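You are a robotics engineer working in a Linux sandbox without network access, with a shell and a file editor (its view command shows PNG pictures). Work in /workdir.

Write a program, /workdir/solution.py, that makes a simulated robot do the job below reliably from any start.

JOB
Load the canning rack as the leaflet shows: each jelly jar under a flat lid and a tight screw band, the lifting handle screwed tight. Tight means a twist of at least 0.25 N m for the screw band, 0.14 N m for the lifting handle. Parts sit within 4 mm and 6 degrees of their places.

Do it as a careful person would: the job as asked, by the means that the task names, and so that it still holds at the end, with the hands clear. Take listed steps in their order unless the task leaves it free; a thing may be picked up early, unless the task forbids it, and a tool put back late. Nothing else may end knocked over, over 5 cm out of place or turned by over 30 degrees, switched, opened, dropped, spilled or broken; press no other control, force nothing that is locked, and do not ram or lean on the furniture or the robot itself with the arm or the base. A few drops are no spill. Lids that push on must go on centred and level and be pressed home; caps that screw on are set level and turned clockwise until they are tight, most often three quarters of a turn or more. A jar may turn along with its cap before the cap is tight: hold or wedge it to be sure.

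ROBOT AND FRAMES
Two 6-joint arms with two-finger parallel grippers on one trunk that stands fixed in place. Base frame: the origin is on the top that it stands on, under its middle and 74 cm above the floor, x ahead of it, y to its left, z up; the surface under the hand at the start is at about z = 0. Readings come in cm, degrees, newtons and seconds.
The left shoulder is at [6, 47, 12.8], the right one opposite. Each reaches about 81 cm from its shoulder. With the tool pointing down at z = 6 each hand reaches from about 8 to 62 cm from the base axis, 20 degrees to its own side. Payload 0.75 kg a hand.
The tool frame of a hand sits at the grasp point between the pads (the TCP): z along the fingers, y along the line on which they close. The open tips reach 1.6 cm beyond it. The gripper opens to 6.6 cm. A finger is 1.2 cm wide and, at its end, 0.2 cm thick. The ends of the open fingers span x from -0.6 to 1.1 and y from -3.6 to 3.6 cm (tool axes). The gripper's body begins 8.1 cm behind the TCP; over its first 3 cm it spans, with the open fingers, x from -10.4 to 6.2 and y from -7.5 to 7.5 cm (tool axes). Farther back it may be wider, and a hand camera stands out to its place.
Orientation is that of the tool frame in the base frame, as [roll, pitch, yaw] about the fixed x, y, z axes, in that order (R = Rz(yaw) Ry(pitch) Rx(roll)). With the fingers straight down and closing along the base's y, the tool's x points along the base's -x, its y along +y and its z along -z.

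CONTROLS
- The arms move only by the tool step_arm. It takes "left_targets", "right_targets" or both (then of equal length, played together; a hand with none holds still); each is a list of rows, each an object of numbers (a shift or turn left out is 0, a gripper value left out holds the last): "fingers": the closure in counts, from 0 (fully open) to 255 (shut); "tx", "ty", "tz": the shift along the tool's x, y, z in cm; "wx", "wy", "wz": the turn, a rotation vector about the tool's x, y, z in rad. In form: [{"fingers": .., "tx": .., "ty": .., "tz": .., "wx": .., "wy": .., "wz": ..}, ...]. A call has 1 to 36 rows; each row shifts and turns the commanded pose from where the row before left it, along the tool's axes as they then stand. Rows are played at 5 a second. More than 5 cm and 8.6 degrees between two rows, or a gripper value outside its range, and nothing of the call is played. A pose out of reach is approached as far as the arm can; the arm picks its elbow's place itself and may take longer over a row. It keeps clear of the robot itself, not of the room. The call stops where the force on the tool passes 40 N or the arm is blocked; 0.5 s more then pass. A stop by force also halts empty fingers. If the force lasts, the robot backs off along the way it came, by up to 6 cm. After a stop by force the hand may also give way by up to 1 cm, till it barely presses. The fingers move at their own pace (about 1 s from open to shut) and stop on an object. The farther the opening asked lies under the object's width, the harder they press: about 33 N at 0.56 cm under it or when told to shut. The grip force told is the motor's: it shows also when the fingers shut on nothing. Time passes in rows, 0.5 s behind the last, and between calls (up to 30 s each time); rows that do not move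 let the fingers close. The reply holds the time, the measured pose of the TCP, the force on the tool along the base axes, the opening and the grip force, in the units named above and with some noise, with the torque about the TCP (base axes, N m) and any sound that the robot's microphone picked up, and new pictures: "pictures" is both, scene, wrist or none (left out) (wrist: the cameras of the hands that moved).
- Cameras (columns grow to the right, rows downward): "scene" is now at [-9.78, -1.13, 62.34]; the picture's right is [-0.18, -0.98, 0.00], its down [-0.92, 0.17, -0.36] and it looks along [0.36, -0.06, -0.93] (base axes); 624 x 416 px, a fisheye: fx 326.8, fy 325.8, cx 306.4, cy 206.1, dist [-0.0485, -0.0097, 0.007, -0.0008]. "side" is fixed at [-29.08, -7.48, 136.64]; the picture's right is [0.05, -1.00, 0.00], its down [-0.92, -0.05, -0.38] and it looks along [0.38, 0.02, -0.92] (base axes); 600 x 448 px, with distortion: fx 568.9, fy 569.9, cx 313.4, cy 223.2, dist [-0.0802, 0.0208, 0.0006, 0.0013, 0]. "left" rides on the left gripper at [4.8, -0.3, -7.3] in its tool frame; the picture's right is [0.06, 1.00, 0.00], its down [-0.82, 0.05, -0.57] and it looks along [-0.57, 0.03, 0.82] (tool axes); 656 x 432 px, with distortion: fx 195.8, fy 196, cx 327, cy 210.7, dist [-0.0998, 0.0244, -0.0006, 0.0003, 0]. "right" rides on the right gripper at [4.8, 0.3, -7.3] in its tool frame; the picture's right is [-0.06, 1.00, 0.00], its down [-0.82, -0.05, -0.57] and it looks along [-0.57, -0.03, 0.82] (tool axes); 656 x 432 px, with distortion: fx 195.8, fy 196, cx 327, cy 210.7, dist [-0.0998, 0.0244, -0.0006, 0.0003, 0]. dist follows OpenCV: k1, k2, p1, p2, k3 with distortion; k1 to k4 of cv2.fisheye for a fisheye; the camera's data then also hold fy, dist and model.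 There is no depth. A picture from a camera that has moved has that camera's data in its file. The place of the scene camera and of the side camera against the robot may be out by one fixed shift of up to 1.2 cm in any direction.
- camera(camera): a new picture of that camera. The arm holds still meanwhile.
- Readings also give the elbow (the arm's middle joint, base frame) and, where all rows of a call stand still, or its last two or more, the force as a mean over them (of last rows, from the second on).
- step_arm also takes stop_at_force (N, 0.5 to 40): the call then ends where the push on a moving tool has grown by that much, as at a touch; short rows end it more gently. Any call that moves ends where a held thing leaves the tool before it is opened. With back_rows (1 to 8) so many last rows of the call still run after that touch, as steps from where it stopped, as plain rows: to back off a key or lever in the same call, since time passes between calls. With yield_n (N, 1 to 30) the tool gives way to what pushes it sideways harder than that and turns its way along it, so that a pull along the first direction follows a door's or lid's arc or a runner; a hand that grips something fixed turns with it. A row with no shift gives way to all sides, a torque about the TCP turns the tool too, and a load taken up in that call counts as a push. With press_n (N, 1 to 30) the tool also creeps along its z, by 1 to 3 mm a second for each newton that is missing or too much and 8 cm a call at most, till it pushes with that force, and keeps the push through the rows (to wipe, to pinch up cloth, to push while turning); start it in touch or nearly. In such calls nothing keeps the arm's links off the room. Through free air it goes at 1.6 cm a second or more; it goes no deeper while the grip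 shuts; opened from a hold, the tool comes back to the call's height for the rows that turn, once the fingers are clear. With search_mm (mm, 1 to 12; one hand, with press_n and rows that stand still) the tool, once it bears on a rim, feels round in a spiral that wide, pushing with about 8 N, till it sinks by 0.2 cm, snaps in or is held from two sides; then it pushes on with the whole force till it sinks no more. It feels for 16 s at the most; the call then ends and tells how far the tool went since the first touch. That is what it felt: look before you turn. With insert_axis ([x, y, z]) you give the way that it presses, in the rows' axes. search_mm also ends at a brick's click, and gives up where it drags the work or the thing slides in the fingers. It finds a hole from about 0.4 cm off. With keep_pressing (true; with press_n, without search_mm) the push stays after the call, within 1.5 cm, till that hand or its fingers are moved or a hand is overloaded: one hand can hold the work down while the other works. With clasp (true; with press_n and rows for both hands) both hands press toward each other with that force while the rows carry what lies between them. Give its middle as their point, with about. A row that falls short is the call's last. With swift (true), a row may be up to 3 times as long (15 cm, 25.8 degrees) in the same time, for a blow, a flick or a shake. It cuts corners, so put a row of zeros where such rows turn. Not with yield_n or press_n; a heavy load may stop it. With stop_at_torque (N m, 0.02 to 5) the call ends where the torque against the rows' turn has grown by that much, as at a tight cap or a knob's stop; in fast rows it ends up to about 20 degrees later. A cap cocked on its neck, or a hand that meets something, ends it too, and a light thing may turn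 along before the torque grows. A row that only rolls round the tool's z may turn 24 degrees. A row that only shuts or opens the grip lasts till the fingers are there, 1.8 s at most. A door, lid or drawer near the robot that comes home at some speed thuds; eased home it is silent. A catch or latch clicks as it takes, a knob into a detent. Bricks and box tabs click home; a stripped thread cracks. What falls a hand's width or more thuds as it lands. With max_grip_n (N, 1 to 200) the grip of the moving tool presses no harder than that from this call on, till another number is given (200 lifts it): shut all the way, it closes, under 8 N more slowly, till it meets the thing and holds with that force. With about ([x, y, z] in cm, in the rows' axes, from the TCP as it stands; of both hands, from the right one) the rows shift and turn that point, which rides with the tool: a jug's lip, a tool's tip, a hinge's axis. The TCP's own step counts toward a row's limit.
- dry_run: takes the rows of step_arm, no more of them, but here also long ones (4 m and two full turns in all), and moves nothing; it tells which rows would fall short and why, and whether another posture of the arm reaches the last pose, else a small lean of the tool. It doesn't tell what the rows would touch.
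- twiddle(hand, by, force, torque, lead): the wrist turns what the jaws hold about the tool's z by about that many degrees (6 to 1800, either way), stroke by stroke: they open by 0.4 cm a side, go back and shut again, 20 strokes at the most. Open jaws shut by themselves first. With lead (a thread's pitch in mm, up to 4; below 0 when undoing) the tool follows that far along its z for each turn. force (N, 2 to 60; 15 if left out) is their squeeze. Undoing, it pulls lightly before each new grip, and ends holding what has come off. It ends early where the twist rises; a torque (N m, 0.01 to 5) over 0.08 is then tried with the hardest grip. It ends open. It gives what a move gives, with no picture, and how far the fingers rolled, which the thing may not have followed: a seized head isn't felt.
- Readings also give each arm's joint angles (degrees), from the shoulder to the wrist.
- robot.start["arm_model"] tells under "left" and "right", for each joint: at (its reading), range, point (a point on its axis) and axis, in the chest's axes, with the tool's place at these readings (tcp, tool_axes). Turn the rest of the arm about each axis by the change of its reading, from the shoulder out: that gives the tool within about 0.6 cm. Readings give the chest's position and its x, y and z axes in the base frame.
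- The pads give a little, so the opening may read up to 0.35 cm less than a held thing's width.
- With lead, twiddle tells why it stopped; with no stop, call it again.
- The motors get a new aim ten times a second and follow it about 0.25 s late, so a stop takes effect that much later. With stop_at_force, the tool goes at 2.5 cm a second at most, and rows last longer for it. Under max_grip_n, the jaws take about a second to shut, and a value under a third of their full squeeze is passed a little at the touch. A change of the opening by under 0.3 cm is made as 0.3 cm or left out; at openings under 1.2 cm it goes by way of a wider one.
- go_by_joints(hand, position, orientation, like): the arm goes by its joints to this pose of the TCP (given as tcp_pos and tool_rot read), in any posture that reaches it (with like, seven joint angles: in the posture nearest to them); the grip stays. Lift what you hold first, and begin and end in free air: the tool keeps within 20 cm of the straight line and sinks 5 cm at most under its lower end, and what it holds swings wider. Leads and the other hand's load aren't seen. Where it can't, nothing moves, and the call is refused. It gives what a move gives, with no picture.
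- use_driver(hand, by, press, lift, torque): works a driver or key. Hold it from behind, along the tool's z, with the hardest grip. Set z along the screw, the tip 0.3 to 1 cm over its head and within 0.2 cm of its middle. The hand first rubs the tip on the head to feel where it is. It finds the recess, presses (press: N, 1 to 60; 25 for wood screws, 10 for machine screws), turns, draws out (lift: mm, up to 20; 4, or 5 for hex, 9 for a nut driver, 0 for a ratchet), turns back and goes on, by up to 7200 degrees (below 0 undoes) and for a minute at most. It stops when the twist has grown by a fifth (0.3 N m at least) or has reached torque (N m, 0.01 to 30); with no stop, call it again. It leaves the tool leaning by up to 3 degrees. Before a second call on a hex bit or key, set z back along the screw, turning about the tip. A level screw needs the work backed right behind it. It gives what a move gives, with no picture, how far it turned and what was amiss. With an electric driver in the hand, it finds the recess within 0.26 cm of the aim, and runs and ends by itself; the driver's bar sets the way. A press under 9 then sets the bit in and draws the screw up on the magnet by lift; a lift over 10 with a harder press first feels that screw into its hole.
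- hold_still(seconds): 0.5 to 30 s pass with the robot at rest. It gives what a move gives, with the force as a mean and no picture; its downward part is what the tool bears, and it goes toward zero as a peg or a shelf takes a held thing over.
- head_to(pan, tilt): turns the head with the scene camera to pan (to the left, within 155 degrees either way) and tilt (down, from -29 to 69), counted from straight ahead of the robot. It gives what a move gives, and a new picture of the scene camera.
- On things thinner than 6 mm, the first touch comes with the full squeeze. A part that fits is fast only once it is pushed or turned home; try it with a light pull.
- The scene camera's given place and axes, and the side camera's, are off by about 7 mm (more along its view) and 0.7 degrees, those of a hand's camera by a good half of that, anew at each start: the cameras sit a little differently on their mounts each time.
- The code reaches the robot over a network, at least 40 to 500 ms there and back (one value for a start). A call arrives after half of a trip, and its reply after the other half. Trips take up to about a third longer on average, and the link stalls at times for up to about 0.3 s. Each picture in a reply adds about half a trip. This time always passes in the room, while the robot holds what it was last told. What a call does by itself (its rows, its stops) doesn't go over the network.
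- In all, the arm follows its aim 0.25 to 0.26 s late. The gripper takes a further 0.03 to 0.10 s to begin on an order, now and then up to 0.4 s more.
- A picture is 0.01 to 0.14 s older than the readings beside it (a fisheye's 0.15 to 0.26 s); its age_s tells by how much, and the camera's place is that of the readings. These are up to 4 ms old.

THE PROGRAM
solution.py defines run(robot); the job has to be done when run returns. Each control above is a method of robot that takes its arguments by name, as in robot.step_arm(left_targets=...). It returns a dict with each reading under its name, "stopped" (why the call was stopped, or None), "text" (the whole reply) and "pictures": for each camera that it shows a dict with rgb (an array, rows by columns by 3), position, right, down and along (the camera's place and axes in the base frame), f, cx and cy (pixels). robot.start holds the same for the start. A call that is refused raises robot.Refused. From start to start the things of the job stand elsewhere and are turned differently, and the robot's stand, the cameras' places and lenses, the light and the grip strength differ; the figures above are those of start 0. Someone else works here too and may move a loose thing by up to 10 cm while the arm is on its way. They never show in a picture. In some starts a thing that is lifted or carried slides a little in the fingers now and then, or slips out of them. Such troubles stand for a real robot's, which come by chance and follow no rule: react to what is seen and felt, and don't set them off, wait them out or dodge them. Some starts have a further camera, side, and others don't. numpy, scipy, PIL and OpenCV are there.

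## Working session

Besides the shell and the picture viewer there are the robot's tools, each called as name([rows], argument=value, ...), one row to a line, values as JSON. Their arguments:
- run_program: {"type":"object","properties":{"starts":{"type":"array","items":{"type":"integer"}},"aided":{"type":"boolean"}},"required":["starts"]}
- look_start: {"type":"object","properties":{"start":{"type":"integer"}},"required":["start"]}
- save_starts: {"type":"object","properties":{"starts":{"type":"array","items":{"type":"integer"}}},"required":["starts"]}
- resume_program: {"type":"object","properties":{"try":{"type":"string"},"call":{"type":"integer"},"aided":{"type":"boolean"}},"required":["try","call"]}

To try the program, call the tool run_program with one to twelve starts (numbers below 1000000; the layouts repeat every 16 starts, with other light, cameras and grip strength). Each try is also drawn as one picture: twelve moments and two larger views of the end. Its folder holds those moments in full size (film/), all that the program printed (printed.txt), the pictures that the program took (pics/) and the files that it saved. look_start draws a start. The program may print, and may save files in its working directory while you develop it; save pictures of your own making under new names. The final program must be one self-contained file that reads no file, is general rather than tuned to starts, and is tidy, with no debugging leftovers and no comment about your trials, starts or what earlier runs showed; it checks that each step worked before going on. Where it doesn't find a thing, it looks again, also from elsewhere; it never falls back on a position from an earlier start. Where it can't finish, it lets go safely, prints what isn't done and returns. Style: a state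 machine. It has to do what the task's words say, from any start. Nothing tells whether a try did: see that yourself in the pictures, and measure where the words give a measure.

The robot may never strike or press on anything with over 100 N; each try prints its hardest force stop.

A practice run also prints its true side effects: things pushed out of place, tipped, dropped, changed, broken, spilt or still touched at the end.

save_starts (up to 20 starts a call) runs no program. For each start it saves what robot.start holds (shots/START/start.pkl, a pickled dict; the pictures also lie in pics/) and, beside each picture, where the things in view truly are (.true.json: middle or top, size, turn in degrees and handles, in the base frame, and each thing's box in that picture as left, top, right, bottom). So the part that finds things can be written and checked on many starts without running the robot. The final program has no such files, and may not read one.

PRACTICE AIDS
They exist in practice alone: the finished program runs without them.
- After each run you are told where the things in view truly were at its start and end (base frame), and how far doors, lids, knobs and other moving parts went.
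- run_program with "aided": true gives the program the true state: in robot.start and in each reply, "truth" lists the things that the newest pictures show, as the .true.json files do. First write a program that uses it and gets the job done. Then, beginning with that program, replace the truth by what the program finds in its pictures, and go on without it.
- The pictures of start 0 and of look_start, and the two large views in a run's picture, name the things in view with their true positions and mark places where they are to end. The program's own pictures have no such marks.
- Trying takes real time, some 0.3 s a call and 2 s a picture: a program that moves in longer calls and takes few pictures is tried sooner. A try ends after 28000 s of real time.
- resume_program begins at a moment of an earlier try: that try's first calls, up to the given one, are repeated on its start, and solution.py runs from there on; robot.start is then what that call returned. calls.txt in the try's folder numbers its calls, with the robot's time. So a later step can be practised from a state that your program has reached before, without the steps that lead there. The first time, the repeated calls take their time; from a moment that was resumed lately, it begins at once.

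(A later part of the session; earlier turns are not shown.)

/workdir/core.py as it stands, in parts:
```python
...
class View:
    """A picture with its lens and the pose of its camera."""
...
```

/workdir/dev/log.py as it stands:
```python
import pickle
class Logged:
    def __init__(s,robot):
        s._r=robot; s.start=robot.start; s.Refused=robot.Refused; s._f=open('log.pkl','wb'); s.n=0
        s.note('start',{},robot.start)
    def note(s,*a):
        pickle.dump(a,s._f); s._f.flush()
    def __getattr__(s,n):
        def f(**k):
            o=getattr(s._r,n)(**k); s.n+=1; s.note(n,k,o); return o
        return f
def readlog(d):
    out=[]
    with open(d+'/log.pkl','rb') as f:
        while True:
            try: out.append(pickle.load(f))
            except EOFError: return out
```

```bash
cd /workdir && ls && cat build.sh && wc -l src/* dev/* && cat src/a_geometry.py
```

```text
__pycache__
build.sh
core.py
dev
mont.py
pics
runs
shots
solution.py
src
start0
tools_overview.py
#!/bin/bash
# ./build.sh            -> final solution.py ;  ./build.sh dev/x.py ... -> with dev harness appended
cd /workdir
cat src/*.py > core.py
if [ $# -gt 0 ]; then cat core.py dev/log.py "$@" > solution.py; else cp core.py solution.py; fi
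python3 -m py_compile solution.py && wc -l solution.py
      171 src/a_geometry.py
      227 src/b_calib.py
      146 src/d_arm.py
       12 dev/an1.py
       20 dev/an2.py
       18 dev/an3.py
       17 dev/an4.py
       48 dev/an5.py
       21 dev/an6.py
       52 dev/an7.py
       43 dev/an8.py
       26 dev/armx.py
  1954663 dev/cal1.pkl
      125 dev/cal2.pkl
       34 dev/common.py
       32 dev/kin.py
       17 dev/log.py
       79 dev/vis0.py
       58 dev/x0.py
       53 dev/x1.py
       35 dev/x2.py
       44 dev/x3.py
  1955941 total
"""Loads a canning rack: four jars, four flat lids, four screw bands, then the lifting handle.

Lengths are in cm, angles in radians unless marked with DEG. The holes of the rack serve as a
calibration target, so that each arm learns where its hand truly is; every grasp and every
placement is then aimed with the hand camera.
"""
import cv2
import numpy as np
from scipy import ndimage
from scipy.optimize import least_squares
from scipy.spatial import cKDTree
from scipy.spatial.transform import Rotation

DEG = np.pi / 180
UP = np.array([0.0, 0.0, 1.0])

# The arms
UPPER_ARM, UPPER_BEND, FOREARM, HAND = np.hypot(30, 6), np.arctan2(6, 30), 30.0, 19.98
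JOINT_LOW = np.array([-165, -95, 19, -160, 8, -168]) * DEG
JOINT_HIGH = np.array([165, 66, 172, 160, 121, 168]) * DEG
JOINT_PLAY = np.array([0.10, 0.80, 0.42, 0.18, 0.32, 0.10]) * DEG
FULL_OPENING, TIP, PAD_X = 6.6, 1.6, 0.27

# The things
HOLE_PITCH, PLATE_R, PLATE_Z = 1.2, 10.1, 0.6
CUP_OFFSET, CUP_R, CUP_Z = 4.6, 3.24, 2.75
STUD_Z = 3.4
JAR_R, JAR_H = 2.8, 6.6
LID_R = 2.5
BAND_R, BAND_H = 2.85, 1.5


def rot_x(a):
    c, s = np.cos(a), np.sin(a)
    return np.array([[1, 0, 0], [0, c, -s], [0, s, c]])


def rot_y(a):
    c, s = np.cos(a), np.sin(a)
    return np.array([[c, 0, s], [0, 1, 0], [-s, 0, c]])


def rot_z(a):
    c, s = np.cos(a), np.sin(a)
    return np.array([[c, -s, 0], [s, c, 0], [0, 0, 1]])


def from_vector(v):
    return cv2.Rodrigues(np.asarray(v, float))[0]


def to_vector(R):
    return Rotation.from_matrix(R).as_rotvec()


def unit(v):
    return v / np.linalg.norm(v, axis=-1, keepdims=True)


def wrap(a, period=2 * np.pi):
    return (a + period / 2) % period - period / 2


def at_height(p, z):
    return np.array([p[0], p[1], z], float)


def gap(a, b):
    """Distance between two points as seen from above."""
    return float(np.hypot(a[0] - b[0], a[1] - b[1]))


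def lean(axis):
    """Angle between a direction and the vertical."""
    return float(np.arccos(np.clip(axis[2], -1, 1)))


def turn_onto(a, b):
    """The smallest rotation that takes direction a to direction b."""
    normal = np.cross(a, b)
    return from_vector(normal / (np.linalg.norm(normal) + 1e-12) * np.arctan2(np.linalg.norm(normal), a @ b))


def facing(heading, pitch=0.0):
    """Fingers down, the hand camera looking towards heading; a pitch below 0 points them ahead."""
    return rot_z(heading) @ rot_y(pitch) @ np.diag([-1.0, 1.0, -1.0])


def forward(q, longer=(0.0, 0.0)):
    """Tool pose for joint angles q, measured from the shoulder."""
    waist = rot_z(q[0])
    forearm = waist @ rot_y(q[1] + q[2])
    R = forearm @ rot_z(q[3]) @ rot_y(q[4]) @ rot_z(q[5])
    elbow = (waist @ rot_y(q[1] + UPPER_BEND))[:, 2] * (UPPER_ARM + longer[0])
    return elbow + forearm[:, 2] * (FOREARM + longer[1]) + R[:, 2] * HAND, R


def inverse(p, R, longer=(0.0, 0.0)):
    """Joint angles for a tool pose measured from the shoulder; beyond reach the arm is stretched."""
    upper, fore = UPPER_ARM + longer[0], FOREARM + longer[1]
    wrist = p - R[:, 2] * HAND
    bend = np.arccos(np.clip((wrist @ wrist - upper ** 2 - fore ** 2) / (2 * upper * fore), -1, 1))
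    rise = np.arctan2(np.hypot(*wrist[:2]), wrist[2]) - np.arctan2(fore * np.sin(bend), upper + fore * np.cos(bend))
    waist = np.arctan2(wrist[1], wrist[0])
    M = (rot_z(waist) @ rot_y(rise + bend)).T @ R
    return np.array([waist, rise - UPPER_BEND, bend + UPPER_BEND, np.arctan2(M[1, 2], M[0, 2]),
                     np.arccos(np.clip(M[2, 2], -1, 1)), np.arctan2(M[2, 1], -M[2, 0])])


class View:
    """A picture with its lens and the pose of its camera."""

    def __init__(self, picture):
        self.rgb = picture["rgb"].astype(np.float32)
        self.K = np.array([[picture["f"], 0, picture["cx"]],
                           [0, picture.get("fy", picture["f"]), picture["cy"]], [0, 0, 1.0]])
        self.fisheye = picture.get("model") == "fisheye"
        self.dist = np.array(picture.get("dist", np.zeros(5)), float)
        self.p = np.array(picture["position"], float)
        u, _, vt = np.linalg.svd(np.array([picture["right"], picture["down"], picture["along"]], float).T)
        self.R = u @ vt
        self.blind = np.zeros(self.rgb.shape[:2], np.float32)

    def pixels(self, local):
        z = np.maximum(local[..., 2], 1e-2)
        x, y, k = local[..., 0] / z, local[..., 1] / z, self.dist
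        r2 = x * x + y * y
        if self.fisheye:
            r = np.sqrt(r2) + 1e-12
            t = np.arctan(r)
            scale = t * (1 + t ** 2 * (k[0] + t ** 2 * (k[1] + t ** 2 * (k[2] + t ** 2 * k[3])))) / r
            u, v = x * scale, y * scale
        else:
            r2 = np.minimum(r2, 9.0)
            scale = 1 + r2 * (k[0] + r2 * (k[1] + r2 * k[4]))
            u = x * scale + 2 * k[2] * x * y + k[3] * (r2 + 2 * x * x)
            v = y * scale + k[2] * (r2 + 2 * y * y) + 2 * k[3] * x * y
        return np.stack([self.K[0, 0] * u + self.K[0, 2], self.K[1, 1] * v + self.K[1, 2]], -1)

    def project(self, points):
        return self.pixels((np.asarray(points, float) - self.p) @ self.R)

    @staticmethod
    def sample(image, uv, outside=0):
        uv = np.clip(uv, -1e4, 1e4).astype(np.float32)
        grid = uv if uv.ndim == 3 else uv[None]
        values = cv2.remap(image, grid[..., 0], grid[..., 1], cv2.INTER_LINEAR,
                           borderMode=cv2.BORDER_CONSTANT, borderValue=outside)
        return values if uv.ndim == 3 else values[0]

    def sees(self, uv):
        return self.sample(self.blind, uv, outside=1) < 0.05


class Plan:
    """A view redrawn from above on the level plane through centre."""

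    def __init__(self, view, centre, half, step):
        half = np.broadcast_to(half, 2)
        self.view, self.step, self.z = view, step, centre[2]
        self.origin = np.array(centre[:2]) - half
        x, y = np.meshgrid(*(self.origin[k] + np.arange(0, 2 * half[k], step) for k in (0, 1)), indexing="ij")
        self.xy = np.stack([x, y], -1)
        self.uv = view.project(np.dstack([x, y, np.full_like(x, self.z)]))
        self.seen = view.sees(self.uv)

    def draw(self, image):
        return self.view.sample(image, self.uv)

    def point(self, index):
        return at_height(self.origin + np.asarray(index) * self.step, self.z)
```

```bash
cd /workdir && cat src/b_calib.py src/d_arm.py
```

```text
# ---------------------------------------------------------------- calibration

def strongest_edges(view, image, uv, normals, reach, signed=True):
    """Offsets along the normals, and strengths, of the steepest rise of image near each pixel."""
    steps = np.arange(-reach - 1, reach + 1.01, 0.5)
    lines = uv[:, None] + normals[:, None] * steps[:, None]
    profile = view.sample(image, lines)
    slope = ndimage.gaussian_filter1d(profile, 1.4, axis=1, order=1, mode="nearest") * 2
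    if not signed:
        slope = np.linalg.norm(slope.reshape(len(uv), len(steps), -1), axis=2)
    rows = np.arange(len(uv))
    k = np.argmax(slope[:, 2:-2], axis=1) + 2
    before, peak, after = slope[rows, k - 1], slope[rows, k], slope[rows, k + 1]
    offset = steps[k] + 0.25 * (before - after) / np.minimum(before - 2 * peak + after, -1e-6)
    clear = view.sees(lines)
    valid = (peak >= before) & (peak >= after) & clear[rows, k - 2] & clear[rows, k + 2]
    return np.where(valid, offset, 0.0), np.where(valid, peak, 0.0)


def finger_edges(opening):
    """Points on the outline of the finger tips in the tool frame, and their directions."""
    points, directions = [], []
    for sign in (-1, 1):
        y = sign * (opening / 2 + 0.09)
        near, far = np.array([0.8, y, TIP]), np.array([-0.27, y, TIP + 0.02])
        outer, inner = np.array([0.2, 0.43 * sign, -1]), np.array([-0.31, 0.075 * sign, -1])
        for start, way, span, order in ((near, outer, (0.5, 2.2), -1), (near, far - near, (0.25, 0.75), 1),
                                        (far, inner, (0.5, 2.4), 1)):
            for t in np.linspace(*span, 10):
                points.append(start + way * t)
                directions.append(way * order * sign)
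    return np.array(points), np.array(directions)


def finger_solids(opening):
    """Corners of two convex pieces per finger that enclose it, in the tool frame."""
    pieces = (((-0.4, 0.95, 0.0, 0.3, 1.65), (-1.5, 1.7, 0.2, 2.2, -2.5), (-2.2, 1.0, 0.4, 2.5, -5.5)),
              ((-1.5, 1.8, 1.2, 4.5, -2.0), (-2.4, 1.9, 0.4, 5.5, -6.0)))
    return [np.array([[x, sign * (opening / 2 + y), z] for x0, x1, y0, y1, z in piece
                      for x in (x0, x1) for y in (y0, y1)]) for sign in (-1, 1) for piece in pieces]


def dark_spots(view, centre):
    """Places of the small dark spots on the plane of the rack's plate."""
    step = 0.06
    plan = Plan(view, at_height(centre, PLATE_Z), PLATE_R + 3, step)
    grey = plan.draw(view.rgb.mean(axis=2))
    core = cv2.GaussianBlur(grey, (0, 0), 0.1 / step)
    around = np.array([np.roll(core, np.round(0.45 / step * np.array([np.cos(a), np.sin(a)])).astype(int), (0, 1))
                       for a in np.arange(12) * np.pi / 6])
    depth = around.mean(axis=0) - core
    response = cv2.GaussianBlur(grey, (0, 0), 0.3 / step) - cv2.GaussianBlur(grey, (0, 0), 0.13 / step)
    peaks = ((response == ndimage.maximum_filter(response, 9)) & (around.min(axis=0) - core > 0.55 * depth)
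             & (depth > np.maximum(0.14 * core, 5)) & ndimage.binary_erosion(plan.seen, iterations=4))
    i, j = np.nonzero(peaks)
    shift = [0.5 * (a - b) / np.minimum(a - 2 * response[i, j] + b, -1e-6)
             for a, b in ((response[i - 1, j], response[i + 1, j]), (response[i, j - 1], response[i, j + 1]))]
    return plan.origin + np.c_[i + shift[0], j + shift[1]] * step


def grow_lattice(spots):
    """The spots that form a square lattice, their lattice indices and its turn."""
    tree = cKDTree(spots)
    pairs = tree.query_pairs(HOLE_PITCH * 1.2, output_type="ndarray")
    links = spots[pairs[:, 1]] - spots[pairs[:, 0]]
    links = links[np.linalg.norm(links, axis=1) > HOLE_PITCH * 0.8]
    turn = np.angle(np.exp(4j * np.arctan2(links[:, 1], links[:, 0])).sum()) / 4
    crowd = np.array([len(near) for near in tree.query_ball_point(spots, HOLE_PITCH * 1.7)])
    affine = np.c_[spots, np.ones(len(spots))]
    best, best_index = np.zeros(len(spots), bool), spots
    for seed in np.argsort(-crowd)[:6]:
        grid = (spots - spots[seed]) @ rot_z(turn)[:2, :2] / HOLE_PITCH
        distance = np.linalg.norm(grid, axis=1)
        for radius in (1.7, 2.5, 3.5, 5, 7, 10, 14, 25, 25):
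            index = np.round(grid)
            fits = (distance < radius) & (np.linalg.norm(grid - index, axis=1) < 0.25)
            if fits.sum() < 4:
                break
            H = cv2.findHomography(spots[fits], index[fits])[0] if fits.sum() >= 14 and radius > 3 else None
            if H is not None:
                grid = cv2.perspectiveTransform(spots[None], H)[0]
            else:
                grid = affine @ np.linalg.lstsq(affine[fits], index[fits], rcond=None)[0]
        fits = np.linalg.norm(grid - np.round(grid), axis=1) < 0.12
        if fits.sum() > best.sum():
            best, best_index = fits, np.round(grid)
    return spots[best], best_index[best], turn


def sight_rack(view, centre, turn):
    """Pose of the camera in the rack's frame with its covariance, from the holes; None if unsure."""
    spots = dark_spots(view, centre)
    if len(spots) < 18:
        return None
    spots, index, found = grow_lattice(spots)
    if len(spots) < 18:
        return None
    quarters = np.round((turn - found) / (np.pi / 2))
    found += quarters * np.pi / 2
    index = np.round(index @ rot_z(quarters * np.pi / 2)[:2, :2])
    expected = np.median(index - (spots - centre[:2]) @ rot_z(found)[:2, :2] / HOLE_PITCH, axis=0)
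    choices = []
    for shift in np.ndindex(9, 9):
        middle = np.floor(expected) + np.array(shift) - 3.5
        radius = np.linalg.norm(index - middle, axis=1)
        in_cup_wall = np.abs(np.linalg.norm(np.abs(index - middle) * HOLE_PITCH - CUP_OFFSET, axis=1) - CUP_R) < 0.2
        misfits = np.sum((radius > 7.9) | (radius < 1) | in_cup_wall)
        choices.append((misfits + 0.8 * np.linalg.norm(middle - expected), misfits, tuple(middle)))
    choices.sort()
    if choices[0][1] > 2 or choices[1][0] - choices[0][0] < 0.6:
        return None
    holes = np.c_[(index - choices[0][2]) * HOLE_PITCH, np.full(len(index), PLATE_Z)]
    uv = view.project(np.c_[spots, holes[:, 2]])
    p, R = rot_z(-found) @ (view.p - at_height(centre, 0)), rot_z(-found) @ view.R

    def misses(x):
        return (view.pixels((holes - p - x[:3]) @ from_vector(x[3:]) @ R) - uv).ravel()

    fit = least_squares(misses, np.zeros(6), loss="soft_l1", f_scale=0.3)
    fit = least_squares(misses, fit.x, loss="cauchy", f_scale=0.15)
    if np.median(np.abs(fit.fun)) > 0.3:
        return None
    return p + fit.x[:3], from_vector(fit.x[3:]) @ R, 0.15 ** 2 * np.linalg.inv(fit.jac.T @ fit.jac + 1e-6 * np.eye(6))


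class Calibration:
    """How one arm, its camera and the rack truly stand, kept up by a Kalman filter."""

    JOINTS, LONGER, BASE, BASE_TILT = slice(0, 6), slice(6, 8), slice(8, 11), slice(11, 13)
    MOUNT, MOUNT_TURN, RACK = slice(13, 16), slice(16, 19), slice(19, 22)
    SPREAD = np.r_[np.array([1.2, 0.6, 0.6, 2.5, 2.5, 3.5]) * DEG, 0.1, 0.1, 0.4, 0.2, 0.15, 0.2 * DEG, 0.2 * DEG,
                   0.4, 0.4, 0.4, np.full(3, 0.3 * DEG), 1.0, 1.0, 1.0]

    def __init__(self, shoulder, mount_p, mount_R):
        self.shoulder, self.mount_p, self.mount_R = shoulder, mount_p, mount_R
        self.x = np.zeros(len(self.SPREAD))
        self.P = np.diag(self.SPREAD ** 2)

    def tool(self, q, x=None):
        x = self.x if x is None else x
        p, R = forward(q + x[self.JOINTS], x[self.LONGER])
        tilt = from_vector(np.r_[x[self.BASE_TILT], 0])
        return self.shoulder + x[self.BASE] + tilt @ p, tilt @ R

    def joints(self, p, R):
        tilt = from_vector(np.r_[self.x[self.BASE_TILT], 0])
        q = inverse(tilt.T @ (p - self.shoulder - self.x[self.BASE]), tilt.T @ R, self.x[self.LONGER])
        return q - self.x[self.JOINTS]

    def mount(self, x=None):
        x = self.x if x is None else x
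        return self.mount_p + x[self.MOUNT], from_vector(x[self.MOUNT_TURN]) @ self.mount_R

    def camera(self, q, x=None):
        (p, R), (mount_p, mount_R) = self.tool(q, x), self.mount(x)
        return p + R @ mount_p, R @ mount_R

    def on_rack(self, point):
        x, y, turn = self.x[self.RACK]
        return np.array([x, y, 0]) + rot_z(turn) @ point

    def loosen_rack(self, distance, angle):
        self.P[self.RACK, self.RACK] += np.diag([distance ** 2, distance ** 2, angle ** 2])

    def estimate(self, misses, noise):
        """The state and covariance that explain a measurement, and how surprising it was."""
        x = self.x
        for _ in range(3):
            r = misses(x)
            H = np.array([(misses(x + step) - r) / 1e-5 for step in np.eye(len(x)) * 1e-5]).T
            innovation, S = H @ (x - self.x) - r, H @ self.P @ H.T + noise
            gain = np.linalg.solve(S, H @ self.P).T
            x = self.x + gain @ innovation
        P = self.P - gain @ S @ gain.T
        return x, (P + P.T) / 2, innovation @ np.linalg.solve(S, innovation)

    def add_rack(self, q, sighting):
        seen_p, seen_R, noise = sighting

        def misses(x):
            p, R = self.camera(q, x)
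            back = rot_z(-x[self.RACK][2])
            return np.r_[back @ (p - at_height(x[self.RACK], 0)) - seen_p, to_vector(back @ R @ seen_R.T)]

        noise = noise + np.diag(np.r_[np.full(3, 0.04), np.full(3, 0.08 * DEG)] ** 2)
        x, P, surprise = self.estimate(misses, noise)
        if surprise > 25:
            self.loosen_rack(2.0, 10 * DEG)
            x, P, surprise = self.estimate(misses, noise)
        if surprise < 60:
            self.x, self.P = x, P
        return surprise < 60

    def add_fingers(self, views, opening):
        """Finds the camera's mount from the outline of the open fingers."""
        view = views[0]
        bright = np.max([v.rgb[..., 1] for v in views], axis=0)
        image = np.minimum(bright, np.percentile(bright, 60))
        points, directions = finger_edges(opening)

        def outline(x):
            p, R = self.mount(x)
            return view.pixels((points - p) @ R), view.pixels((points + 0.01 * directions - p) @ R)

        uv, ahead = outline(self.x)
        normals = unit(ahead - uv) @ np.array([[0, 1], [-1, 0]])
        smooth = cv2.GaussianBlur(image, (0, 0), 1.5)
        trials = np.stack(np.meshgrid(*[np.arange(-1.2, 1.21, 0.1)] * 3), -1).reshape(-1, 1, 3)
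        p, R = self.mount()
        moved = view.pixels((points - p - trials) @ R)
        contrast = view.sample(smooth, moved + 2 * normals) - view.sample(smooth, moved - 2 * normals)
        x = self.x.copy()
        x[self.MOUNT] += trials[np.argmax(contrast.sum(axis=1)), 0]
        for reach in (3, 2):
            uv = outline(x)[0]
            offset, strength = strongest_edges(view, image, uv, normals, reach)
            good, target = strength > 0.3 * np.median(strength), uv + normals * offset[:, None]
            if good.sum() < 40:
                return False
            x, P, _ = self.estimate(lambda x: ((outline(x)[0] - target) * normals).sum(axis=1)[good],
                                    0.4 ** 2 * np.eye(good.sum()))
        if np.median(np.abs(offset[good])) > 0.5:
            return False
        self.x, self.P = x, P
        return True


# ---------------------------------------------------------------- one arm

class Trouble(Exception):
    """A step did not work out; it may be tried again."""


class Arm:
    """Moves one hand to true poses, making up for the play of its joints."""

    def __init__(self, robot, side):
        start = robot.start
        self.robot, self.side = robot, side
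        self.sign = 1 if side == "left" else -1
        self.shoulder = np.array(start["chest position"]) + start["arm_model"][side]["point"][1]
        self.read(start)
        self.aim = self.q.copy()
        view = View(start["pictures"][side])
        p, R = forward(self.q)
        self.model = Calibration(self.shoulder, R.T @ (view.p - self.shoulder - p), R.T @ view.R)

    def read(self, reply):
        R = Rotation.from_euler("xyz", reply[self.side + "_tool_rot"], degrees=True).as_matrix()
        self.q = inverse(reply[self.side + "_tcp_pos"] - self.shoulder, R)
        self.opening = reply[self.side + "_opening"]
        self.squeeze = reply[self.side + "_gripper_force"]
        self.force = np.array(reply.get(self.side + "_mean force", reply[self.side + "_force"]))
        self.moment = np.array(reply[self.side + "_moment"])

    @property
    def p(self):
        return self.model.tool(self.q)[0]

    @property
    def R(self):
        return self.model.tool(self.q)[1]

    def bearing(self, p):
        return np.arctan2(p[1] - self.shoulder[1], p[0] - self.shoulder[0])

    def reaches(self, p, R):
        q = self.model.joints(p, R)
        return bool(np.all(q > JOINT_LOW) and np.all(q < JOINT_HIGH))

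    @staticmethod
    def rows_between(aims):
        rows = []
        for before, after in zip(aims, aims[1:]):
            (p0, R0), (p1, R1) = forward(before), forward(after)
            values = np.r_[R0.T @ (p1 - p0), to_vector(R0.T @ R1)]
            rows.append(dict(zip(("tx", "ty", "tz", "wx", "wy", "wz"), values.tolist())))
        return rows

    def send(self, rows, **options):
        reply = self.robot.step_arm(**{self.side + "_targets": rows}, **options)
        self.read(reply)
        short = any("out of reach" in key for key in reply)
        if reply["stopped"] or short:
            self.aim = self.q.copy()
            raise Trouble(f"the {self.side} hand was stopped: {reply['stopped'] or 'out of reach'}")
        return reply

    def command(self, aims, rest=0):
        """Plays joint aims, in as many rows as the limits ask for."""
        fine = [self.aim]
        for aim in aims:
            (p0, R0), (p1, R1) = forward(fine[-1]), forward(aim)
            parts = max(np.linalg.norm(p1 - p0) / 4.5, np.linalg.norm(to_vector(R0.T @ R1)) / (8.2 * DEG), 1)
            fine.extend(np.linspace(fine[-1], aim, int(np.ceil(parts)) + 1)[1:])
        rows = self.rows_between(fine) + [{"tz": 0.0}] * rest
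        self.aim = fine[-1]
        for first in range(0, len(rows), 36):
            self.send(rows[first:first + 36])

    def follow(self, path, rest=0, free=True):
        """Follows joint angles; each aim leads its joint by the play, in the way that it moves."""
        q, aims = self.q, []
        lead = np.clip(self.aim - q, -1.5 * JOINT_PLAY - 0.1 * DEG, 1.5 * JOINT_PLAY + 0.1 * DEG)
        way, run = np.zeros(6), np.zeros(6)
        for target in path:
            moves = np.abs(target - q) > 0.03 * DEG
            run = np.where(moves & (np.sign(target - q) != way), 0, run) + np.where(moves, np.abs(target - q), 0)
            way = np.where(moves, np.sign(target - q), way)
            lead = np.where(moves & (lead * way < JOINT_PLAY), way * JOINT_PLAY, lead)
            q = np.where(moves, target, q)
            aims.append(q + lead)
        self.command(aims, rest)
        if free:
            drift = self.q + way * JOINT_PLAY - self.aim
            self.aim = self.aim + np.where(run > 1.0 * DEG, 0.3 * drift, 0)

    def line(self, p, R, step, start=None):
        """Joint angles along a straight line of the tool, its wrist turning the short way in joint space."""
        q0, q1 = self.q if start is None else start, self.model.joints(p, R)
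        (p0, R0), roll = self.model.tool(q0), q1[5] - q0[5]
        swing = q1[0] - q0[0]
        rest = to_vector((rot_z(swing) @ R0 @ rot_z(roll)).T @ R)
        turn = max(abs(swing - roll), abs(roll)) + np.linalg.norm(rest)
        count = int(np.ceil(max(np.linalg.norm(p - p0) / step, turn / (7 * DEG), 1)))
        path = []
        for t in np.arange(1, count + 1) / count:
            path.append(self.model.joints(p0 + t * (p - p0),
                                          rot_z(t * swing) @ R0 @ rot_z(t * roll) @ from_vector(t * rest)))
        if np.any(np.array(path) < JOINT_LOW - 4 * DEG) or np.any(np.array(path) > JOINT_HIGH + 4 * DEG):
            raise Trouble(f"the {self.side} hand cannot reach {np.round(p, 1)}")
        return path

    def move(self, p, R=None, step=3.0, rest=0, free=True):
        self.follow(self.line(p, self.R if R is None else R, step), rest, free)

    def settle(self, p, R, across=0.08, along=0.15, tries=6):
        """Corrects the pose till it is within the given distances, level and upright."""
        for _ in range(tries):
            miss = p - self.p
            if np.hypot(*miss[:2]) < across and abs(miss[2]) < along and \
                    np.linalg.norm(to_vector(R @ self.R.T)) < 0.8 * DEG:
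                return
            self.move(p, R, step=1.0, rest=1)

    def set_fingers(self, opening, **options):
        counts = float(np.clip(255 * (1 - opening / FULL_OPENING), 0, 255))
        self.send([{"fingers": counts}, {"fingers": counts}], **options)

    def look(self):
        """A picture of the hand camera in its true pose, the fingers marked as blind."""
        reply = self.send([{"tz": 0.0}], pictures="wrist")
        picture = reply["pictures"].get(self.side) or self.robot.camera(camera=self.side)["pictures"][self.side]
        view = View(picture)
        self.place(view)
        p, R = self.model.mount()
        for solid in finger_solids(self.opening):
            corners = np.clip(view.pixels((solid - p) @ R), -3000, 3000).astype(np.int32)
            cv2.fillConvexPoly(view.blind, cv2.convexHull(corners), 1.0)
        return view

    def place(self, view):
        view.p, view.R = self.model.camera(self.q)

    def check_rack(self, view):
        """Learns from the holes of the rack in a fresh view; tells whether they were seen."""
        x, y, turn = self.model.x[Calibration.RACK]
        sighting = sight_rack(view, np.array([x, y]), turn)
        good = sighting is not None and self.model.add_rack(self.q, sighting)
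        self.place(view)
        return good
```

```bash
cd /workdir && cat dev/log.py dev/common.py dev/x3.py mont.py; ls runs; cat runs/006_start0/printed.txt | tail -80
```

```text
import pickle
class Logged:
    def __init__(s,robot):
        s._r=robot; s.start=robot.start; s.Refused=robot.Refused; s._f=open('log.pkl','wb'); s.n=0
        s.note('start',{},robot.start)
    def note(s,*a):
        pickle.dump(a,s._f); s._f.flush()
    def __getattr__(s,n):
        def f(**k):
            o=getattr(s._r,n)(**k); s.n+=1; s.note(n,k,o); return o
        return f
def readlog(d):
    out=[]
    with open(d+'/log.pkl','rb') as f:
        while True:
            try: out.append(pickle.load(f))
            except EOFError: return out
np.set_printoptions(precision=2,suppress=True,linewidth=200)
def truth(robot,name,near=None,o=None):
    T=[t for t in (o or robot.start)['truth'] if t['name']==name]
    if near is None: return T
    return min(T,key=lambda t:gap(t['centre'],near))
def shot(arm,tag):
    v=arm.look(); arm.robot.note('view',dict(tag=tag,side=arm.side,p=v.p,R=v.R,tool=(arm.p,arm.R),opening=arm.opening,n=arm.robot.n,x=arm.model.x.copy(),q=arm.q),None); return v
def devcal(arm,rack,yaw):
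    m=arm.model; m.x[m.RACK]=[rack[0],rack[1],wrap(yaw*DEG,np.pi/2)]; m.P[m.RACK,m.RACK]=np.diag([.03,.03,.3*DEG])**2
    b=arm.bearing(rack); d=gap(rack,arm.shoulder); views=[]
    for r,side,z,h,pt in ((min(d-4,47),0,16,0,15),(min(d-2,50),-3,13,50,15),(min(d-2,50),3,13,-50,15),(min(d-12,40),0,12,0,0)):
        p=at_height(arm.shoulder+rot_z(b)@[r,side,0],z)
        arm.move(p,facing(b+h*DEG,pt*DEG),rest=1)
        v=arm.look(); views.append(View(dict(rgb=v.rgb,f=v.K[0,0],fy=v.K[1,1],cx=v.K[0,2],cy=v.K[1,2],dist=v.dist,position=v.p,right=v.R[:,0],down=v.R[:,1],along=v.R[:,2])))
        print('rack',arm.check_rack(v))
    print('fingers',m.add_fingers(views,arm.opening))
    print('cal',m.x[:6]/DEG,m.x[6:11],m.x[13:16],m.x[16:19]/DEG,m.x[19:21],m.x[21]/DEG)
def goto(arm,p,R,tag='',**k):
    n=arm.robot.n; p=np.array(p,float); arm.move(p,R,rest=1); e0=arm.p-p; arm.settle(p,R,**k)
    print('goto',tag,'first',e0,'last',arm.p-p,to_vector(arm.R@R.T)/DEG,'calls',arm.robot.n-n)
def lower(arm,p,R,tag='',step=0.5):
    p=np.array(p,float); arm.move(p,R,step=step,rest=2,free=False); print('lower',tag,p,arm.p-p,'F',arm.force)
def save(robot,state):
    for a in state['arms'].values(): a.robot=None
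    pickle.dump(state,open('state_%d.pkl'%robot.n,'wb')); print('CHECKPOINT',robot.n)
    for a in state['arms'].values(): a.robot=robot
def load(robot,path):
    state=pickle.load(open(path,'rb'))
    for a in state['arms'].values(): a.robot=robot
    return state
def tell(robot,names=('homemade jelly jar','flat lid','screw band','canning rack'),near=(29,0),within=12):
    o=robot.camera(camera='scene')
    for t in o['truth']:
        if t['name'] in names and gap(t['centre'],near)<within: print('   T',t['name'],t['centre'],t['yaw'],t['tilt'],t['foot_top_z'])
def run(robot):
    robot=Logged(robot)
    A={s:Arm(robot,s) for s in ('left','right')}; L,Rr=A['left'],A['right']
    rack=truth(robot,'canning rack')[0]
    L.move(np.array([30,35,20.]),facing(0))
    devcal(Rr,np.array(rack['centre']),rack['yaw']); Rr.move(np.array([28,-28,18.]),facing(30*DEG))
    devcal(L,np.array(rack['centre']),rack['yaw'])
    jar=np.array(truth(robot,'homemade jelly jar',(23,17))['centre'])
    R=facing(-20*DEG); off=-R[:,0]*PAD_X
    for h,z in ((-100,14),(40,14),(-20,14),(-20,10)):
        goto(L,at_height(jar,z)+off,facing(h*DEG),'hover jar'); shot(L,'jar')
    lower(L,at_height(jar,5.3)+off,R); shot(L,'jar low'); L.set_fingers(0); print('grip',L.opening,L.squeeze)
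    L.move(at_height(jar,12.5)+off,R,step=1.5); shot(L,'jar held')
    cup=L.model.on_rack([-CUP_OFFSET,-CUP_OFFSET,0]); R=facing(-45*DEG); off=-R[:,0]*PAD_X
    L.move(at_height(cup,12.5)+off,R); goto(L,at_height(cup,9.0)+off,R,'over cup'); v=shot(L,'jar over cup'); print('rack',L.check_rack(v),L.model.x[19:22])
    for z in (7.5,6.6,6.3,6.1,5.9,5.7,5.5):
        lower(L,at_height(cup,z)+off,R)
        if L.force[2]>12: break
    L.set_fingers(6.6); shot(L,'jar placed'); L.move(at_height(cup,11)+off,R,step=1.5); shot(L,'jar in cup')
    L.move(at_height(cup,14),facing(-100*DEG)); shot(L,'jar in cup')
    L.move(np.array([28,28,16.]),facing(0)); tell(robot)
    lid=np.array(truth(robot,'flat lid',(31,-15))['centre'])
    for h,z in ((60,9),(150,9),(90,9),(90,5)):
        R=facing(h*DEG); off=-R[:,0]*PAD_X
        goto(Rr,at_height(lid,z)+off,R,'hover lid'); shot(Rr,'lid')
    lower(Rr,at_height(lid,1.6+1.2)+off,R); shot(Rr,'lid low'); Rr.set_fingers(0,max_grip_n=12); print('grip',Rr.opening,Rr.squeeze); shot(Rr,'lid gripped')
    Rr.move(at_height(lid,11)+off,R,step=1.5); shot(Rr,'lid held')
    cup=Rr.model.on_rack([-CUP_OFFSET,-CUP_OFFSET,0]); R=facing(45*DEG); off=-R[:,0]*PAD_X
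    Rr.move(at_height(cup,12.5)+off,R); shot(Rr,'lid high'); goto(Rr,at_height(cup,10.0)+off,R,'over jar'); v=shot(Rr,'lid over jar'); print('rack',Rr.check_rack(v),Rr.model.x[19:22])
    save(robot,dict(arms=A))
    for z in (9.2,8.9,8.7,8.5,8.3,8.1):
        lower(Rr,at_height(cup,z)+off,R)
        if Rr.force[2]>10: break
    shot(Rr,'lid down'); Rr.set_fingers(6.6); shot(Rr,'lid placed'); Rr.move(at_height(cup,12)+off,R,step=1.5); shot(Rr,'lid on jar')
    band=np.array(truth(robot,'screw band',(16,-16))['centre'])
    Rr.move(at_height(band,12),R); tell(robot)
    for h,z in ((10,9),(140,9),(70,9),(70,5)):
        R=facing(h*DEG); off=-R[:,0]*0.1
        goto(Rr,at_height(band,z)+off,R,'hover band'); shot(Rr,'band')
    lower(Rr,at_height(band,1.6+0.4)+off,R); shot(Rr,'band low'); Rr.set_fingers(0,max_grip_n=200); print('grip',Rr.opening,Rr.squeeze); shot(Rr,'band gripped')
    Rr.move(at_height(band,11)+off,R,step=1.5); shot(Rr,'band held')
    R=facing(Rr.bearing(cup)+160*DEG); off=-R[:,0]*0.1
    Rr.move(at_height(cup,12.5)+off,R); shot(Rr,'band high'); goto(Rr,at_height(cup,10.3)+off,R,'over jar'); v=shot(Rr,'band over jar'); print('rack',Rr.check_rack(v),Rr.model.x[19:22])
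    save(robot,dict(arms=A))
import sys, cv2, numpy as np
# usage: mont.py out cols scale files...
out,cols,scale=sys.argv[1],int(sys.argv[2]),float(sys.argv[3])
ims=[]
for f in sys.argv[4:]:
    crop=None
    if '@' in f:
        f,c=f.split('@'); crop=[int(v) for v in c.split(',')]
    im=cv2.imread(f)
    if crop: im=im[crop[1]:crop[3],crop[0]:crop[2]]
    im=cv2.resize(im,None,fx=scale,fy=scale,interpolation=cv2.INTER_CUBIC if scale>1 else cv2.INTER_AREA)
    cv2.putText(im,f.split('/')[-1][:-4],(4,14),0,0.45,(0,255,255),1)
    ims.append(im)
h=max(i.shape[0] for i in ims); w=max(i.shape[1] for i in ims)
rows=(len(ims)+cols-1)//cols
M=np.zeros((rows*h,cols*w,3),np.uint8)
for k,i in enumerate(ims):
    M[k//cols*h:k//cols*h+i.shape[0],k%cols*w:k%cols*w+i.shape[1]]=i
cv2.imwrite(out,M)
002_start1
003_start0
004_start0
004_start14
004_start7
005_start14
006_start0
rack True
rack True
rack True
rack True
fingers True
cal [-0.23  0.1   0.06  0.66 -0.62  2.57] [-0.08 -0.01 -0.16 -0.06 -0.09] [-0.02  0.39 -0.07] [0.06 0.09 0.14] [28.8  0. ] 0.03354484127898988
rack True
rack True
rack True
rack True
fingers True
cal [ 0.76  0.04  0.29 -1.59  1.13  3.15] [-0.07  0.04  0.34  0.05 -0.12] [ 0.28 -0.51 -0.25] [-0.38 -0.33 -0.01] [28.8 -0. ] 0.15961869014438101
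goto hover jar first [-0.1   0.18  0.11] last [-0.05 -0.    0.05] [-0.02 -0.18 -0.22] calls 4
goto hover jar first [-0.14  0.02  0.01] last [-0.04 -0.04 -0.07] [-0.08  0.15  0.07] calls 2
goto hover jar first [0.05 0.05 0.21] last [ 0.02 -0.06  0.13] [-0.32 -0.17  0.07] calls 2
goto hover jar first [ 0.06 -0.27  0.37] last [-0.01  0.07 -0.03] [ 0.1  -0.04  0.28] calls 2
lower  [23.35 17.51  5.3 ] [-0.11  0.01  0.02] F [ 0.94 -2.36  6.  ]
grip 5.51 32.9
goto over cup first [ 0.1  -0.11 -0.75] last [ 0.07  0.06 -0.  ] [ 0.16 -0.12 -0.  ] calls 7
rack True [28.8 -0.   0. ]
lower  [24.4 -4.8  7.5] [-0.04  0.02  0.24] F [ 2.38 -7.07  3.31]
lower  [24.4 -4.8  6.6] [-0.04  0.02  0.17] F [ 1.68 -5.76  3.21]
lower  [24.4 -4.8  6.3] [-0.06  0.05  0.26] F [-4.67 13.96 -2.66]
lower  [24.4 -4.8  6.1] [ 0.12 -0.29  0.19] F [-2.97  6.32 -0.38]
lower  [24.4 -4.8  5.9] [ 0.04 -0.02  0.05] F [  4.57 -15.77   8.13]
lower  [24.4 -4.8  5.7] [ 0.05 -0.09  0.26] F [  6.24 -18.12  12.91]
   T canning rack [28.8, -0.1, 1.7] -89.0 0 [0.0, 3.4]
   T homemade jelly jar [24.3, -4.7, 4.0] -171.0 0 [0.7, 7.3]
goto hover lid first [-0.06 -0.24  0.14] last [-0.13  0.06 -0.06] [ 0.05  0.2  -0.15] calls 7
goto hover lid first [ 0.04  0.09 -0.04] last [0.05 0.04 0.04] [ 0.04 -0.02  0.05] calls 3
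goto hover lid first [-0.02  0.03  0.22] last [0.03 0.05 0.14] [-0.18  0.26 -0.14] calls 4
goto hover lid first [-0.03  0.04  0.26] last [-0.02 -0.06 -0.07] [-0.21  0.22  0.08] calls 2
lower  [ 31.1  -15.13   2.8 ] [0.08 0.15 0.03] F [2.47 1.31 5.06]
grip 4.85 10.0
goto over jar first [0.15 0.26 0.22] last [ 0.07 -0.06 -0.05] [-0.18  0.08 -0.26] calls 7
rack True [28.84 -0.14  0.01]
Traceback (most recent call last):
  File "solution.py", line 625, in run
    save(robot,dict(arms=A))
    ~~~~^^^^^^^^^^^^^^^^^^^^
  File "solution.py", line 586, in save
    pickle.dump(state,open('state_%d.pkl'%robot.n,'wb')); print('CHECKPOINT',robot.n)
    ~~~~~~~~~~~^^^^^^^^^^^^^^^^^^^^^^^^^^^^^^^^^^^^^^^^^
_pickle.PicklingError: Can't pickle <class '<run_path>.Arm'>: import of module '<run_path>' failed
```

```bash
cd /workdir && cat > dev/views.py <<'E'
import sys; sys.path.insert(0,'/workdir'); sys.path.insert(0,'/workdir/dev')
from core import *
from log import readlog
np.set_printoptions(precision=2,suppress=True,linewidth=200)
def views(d):
    L=readlog(d); out=[]; last={}
    for n,k,o in L:
        if n=='view':
            v=View(last[k['side']]); v.p,v.R=k['p'],k['R']; v.info=k; v.truth=last.get('truth'); out.append(v)
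        elif o and o.get('pictures'):
            last.update(o['pictures']); last['truth']=o.get('truth')
    return out
def sheet(vs,out,cols=3,scale=1.0,crop=None):
    ims=[]
    for i,v in enumerate(vs):
        im=np.clip(getattr(v,'draw',v.rgb),0,255).astype(np.uint8)[...,::-1].copy()
        if crop: im=im[crop[1]:crop[3],crop[0]:crop[2]]
        im=cv2.resize(im,None,fx=scale,fy=scale,interpolation=cv2.INTER_CUBIC if scale>1 else cv2.INTER_AREA)
        cv2.putText(im,'%s %s'%(v.info.get('n'),v.info['tag']),(4,14),0,0.5,(0,255,255),1); ims.append(im)
    tile(ims,out,cols)
def tile(ims,out,cols):
    h=max(i.shape[0] for i in ims); w=max(i.shape[1] for i in ims); rows=(len(ims)+cols-1)//cols
    M=np.zeros((rows*h,cols*w,3),np.uint8)
    for k,i in enumerate(ims): M[k//cols*h:k//cols*h+i.shape[0],k%cols*w:k%cols*w+i.shape[1]]=i if i.ndim==3 else i[...,None]
    cv2.imwrite(out,M)
E
python3 -c "
import sys; sys.path.insert(0,'dev')
from views import *
V=views('runs/006_start0'); print([(v.info['n'],v.info['tag']) for v in V])
sheet(V[:9],'pics/a.png'); sheet(V[9:],'pics/b.png')
"
```

```text
[(23, 'jar'), (26, 'jar'), (29, 'jar'), (32, 'jar'), (34, 'jar low'), (37, 'jar held'), (46, 'jar over cup'), (54, 'jar placed'), (56, 'jar in cup'), (58, 'jar in cup'), (68, 'lid'), (72, 'lid'), (77, 'lid'), (80, 'lid'), (82, 'lid low'), (84, 'lid gripped'), (86, 'lid held'), (88, 'lid high'), (96, 'lid over jar')]
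```

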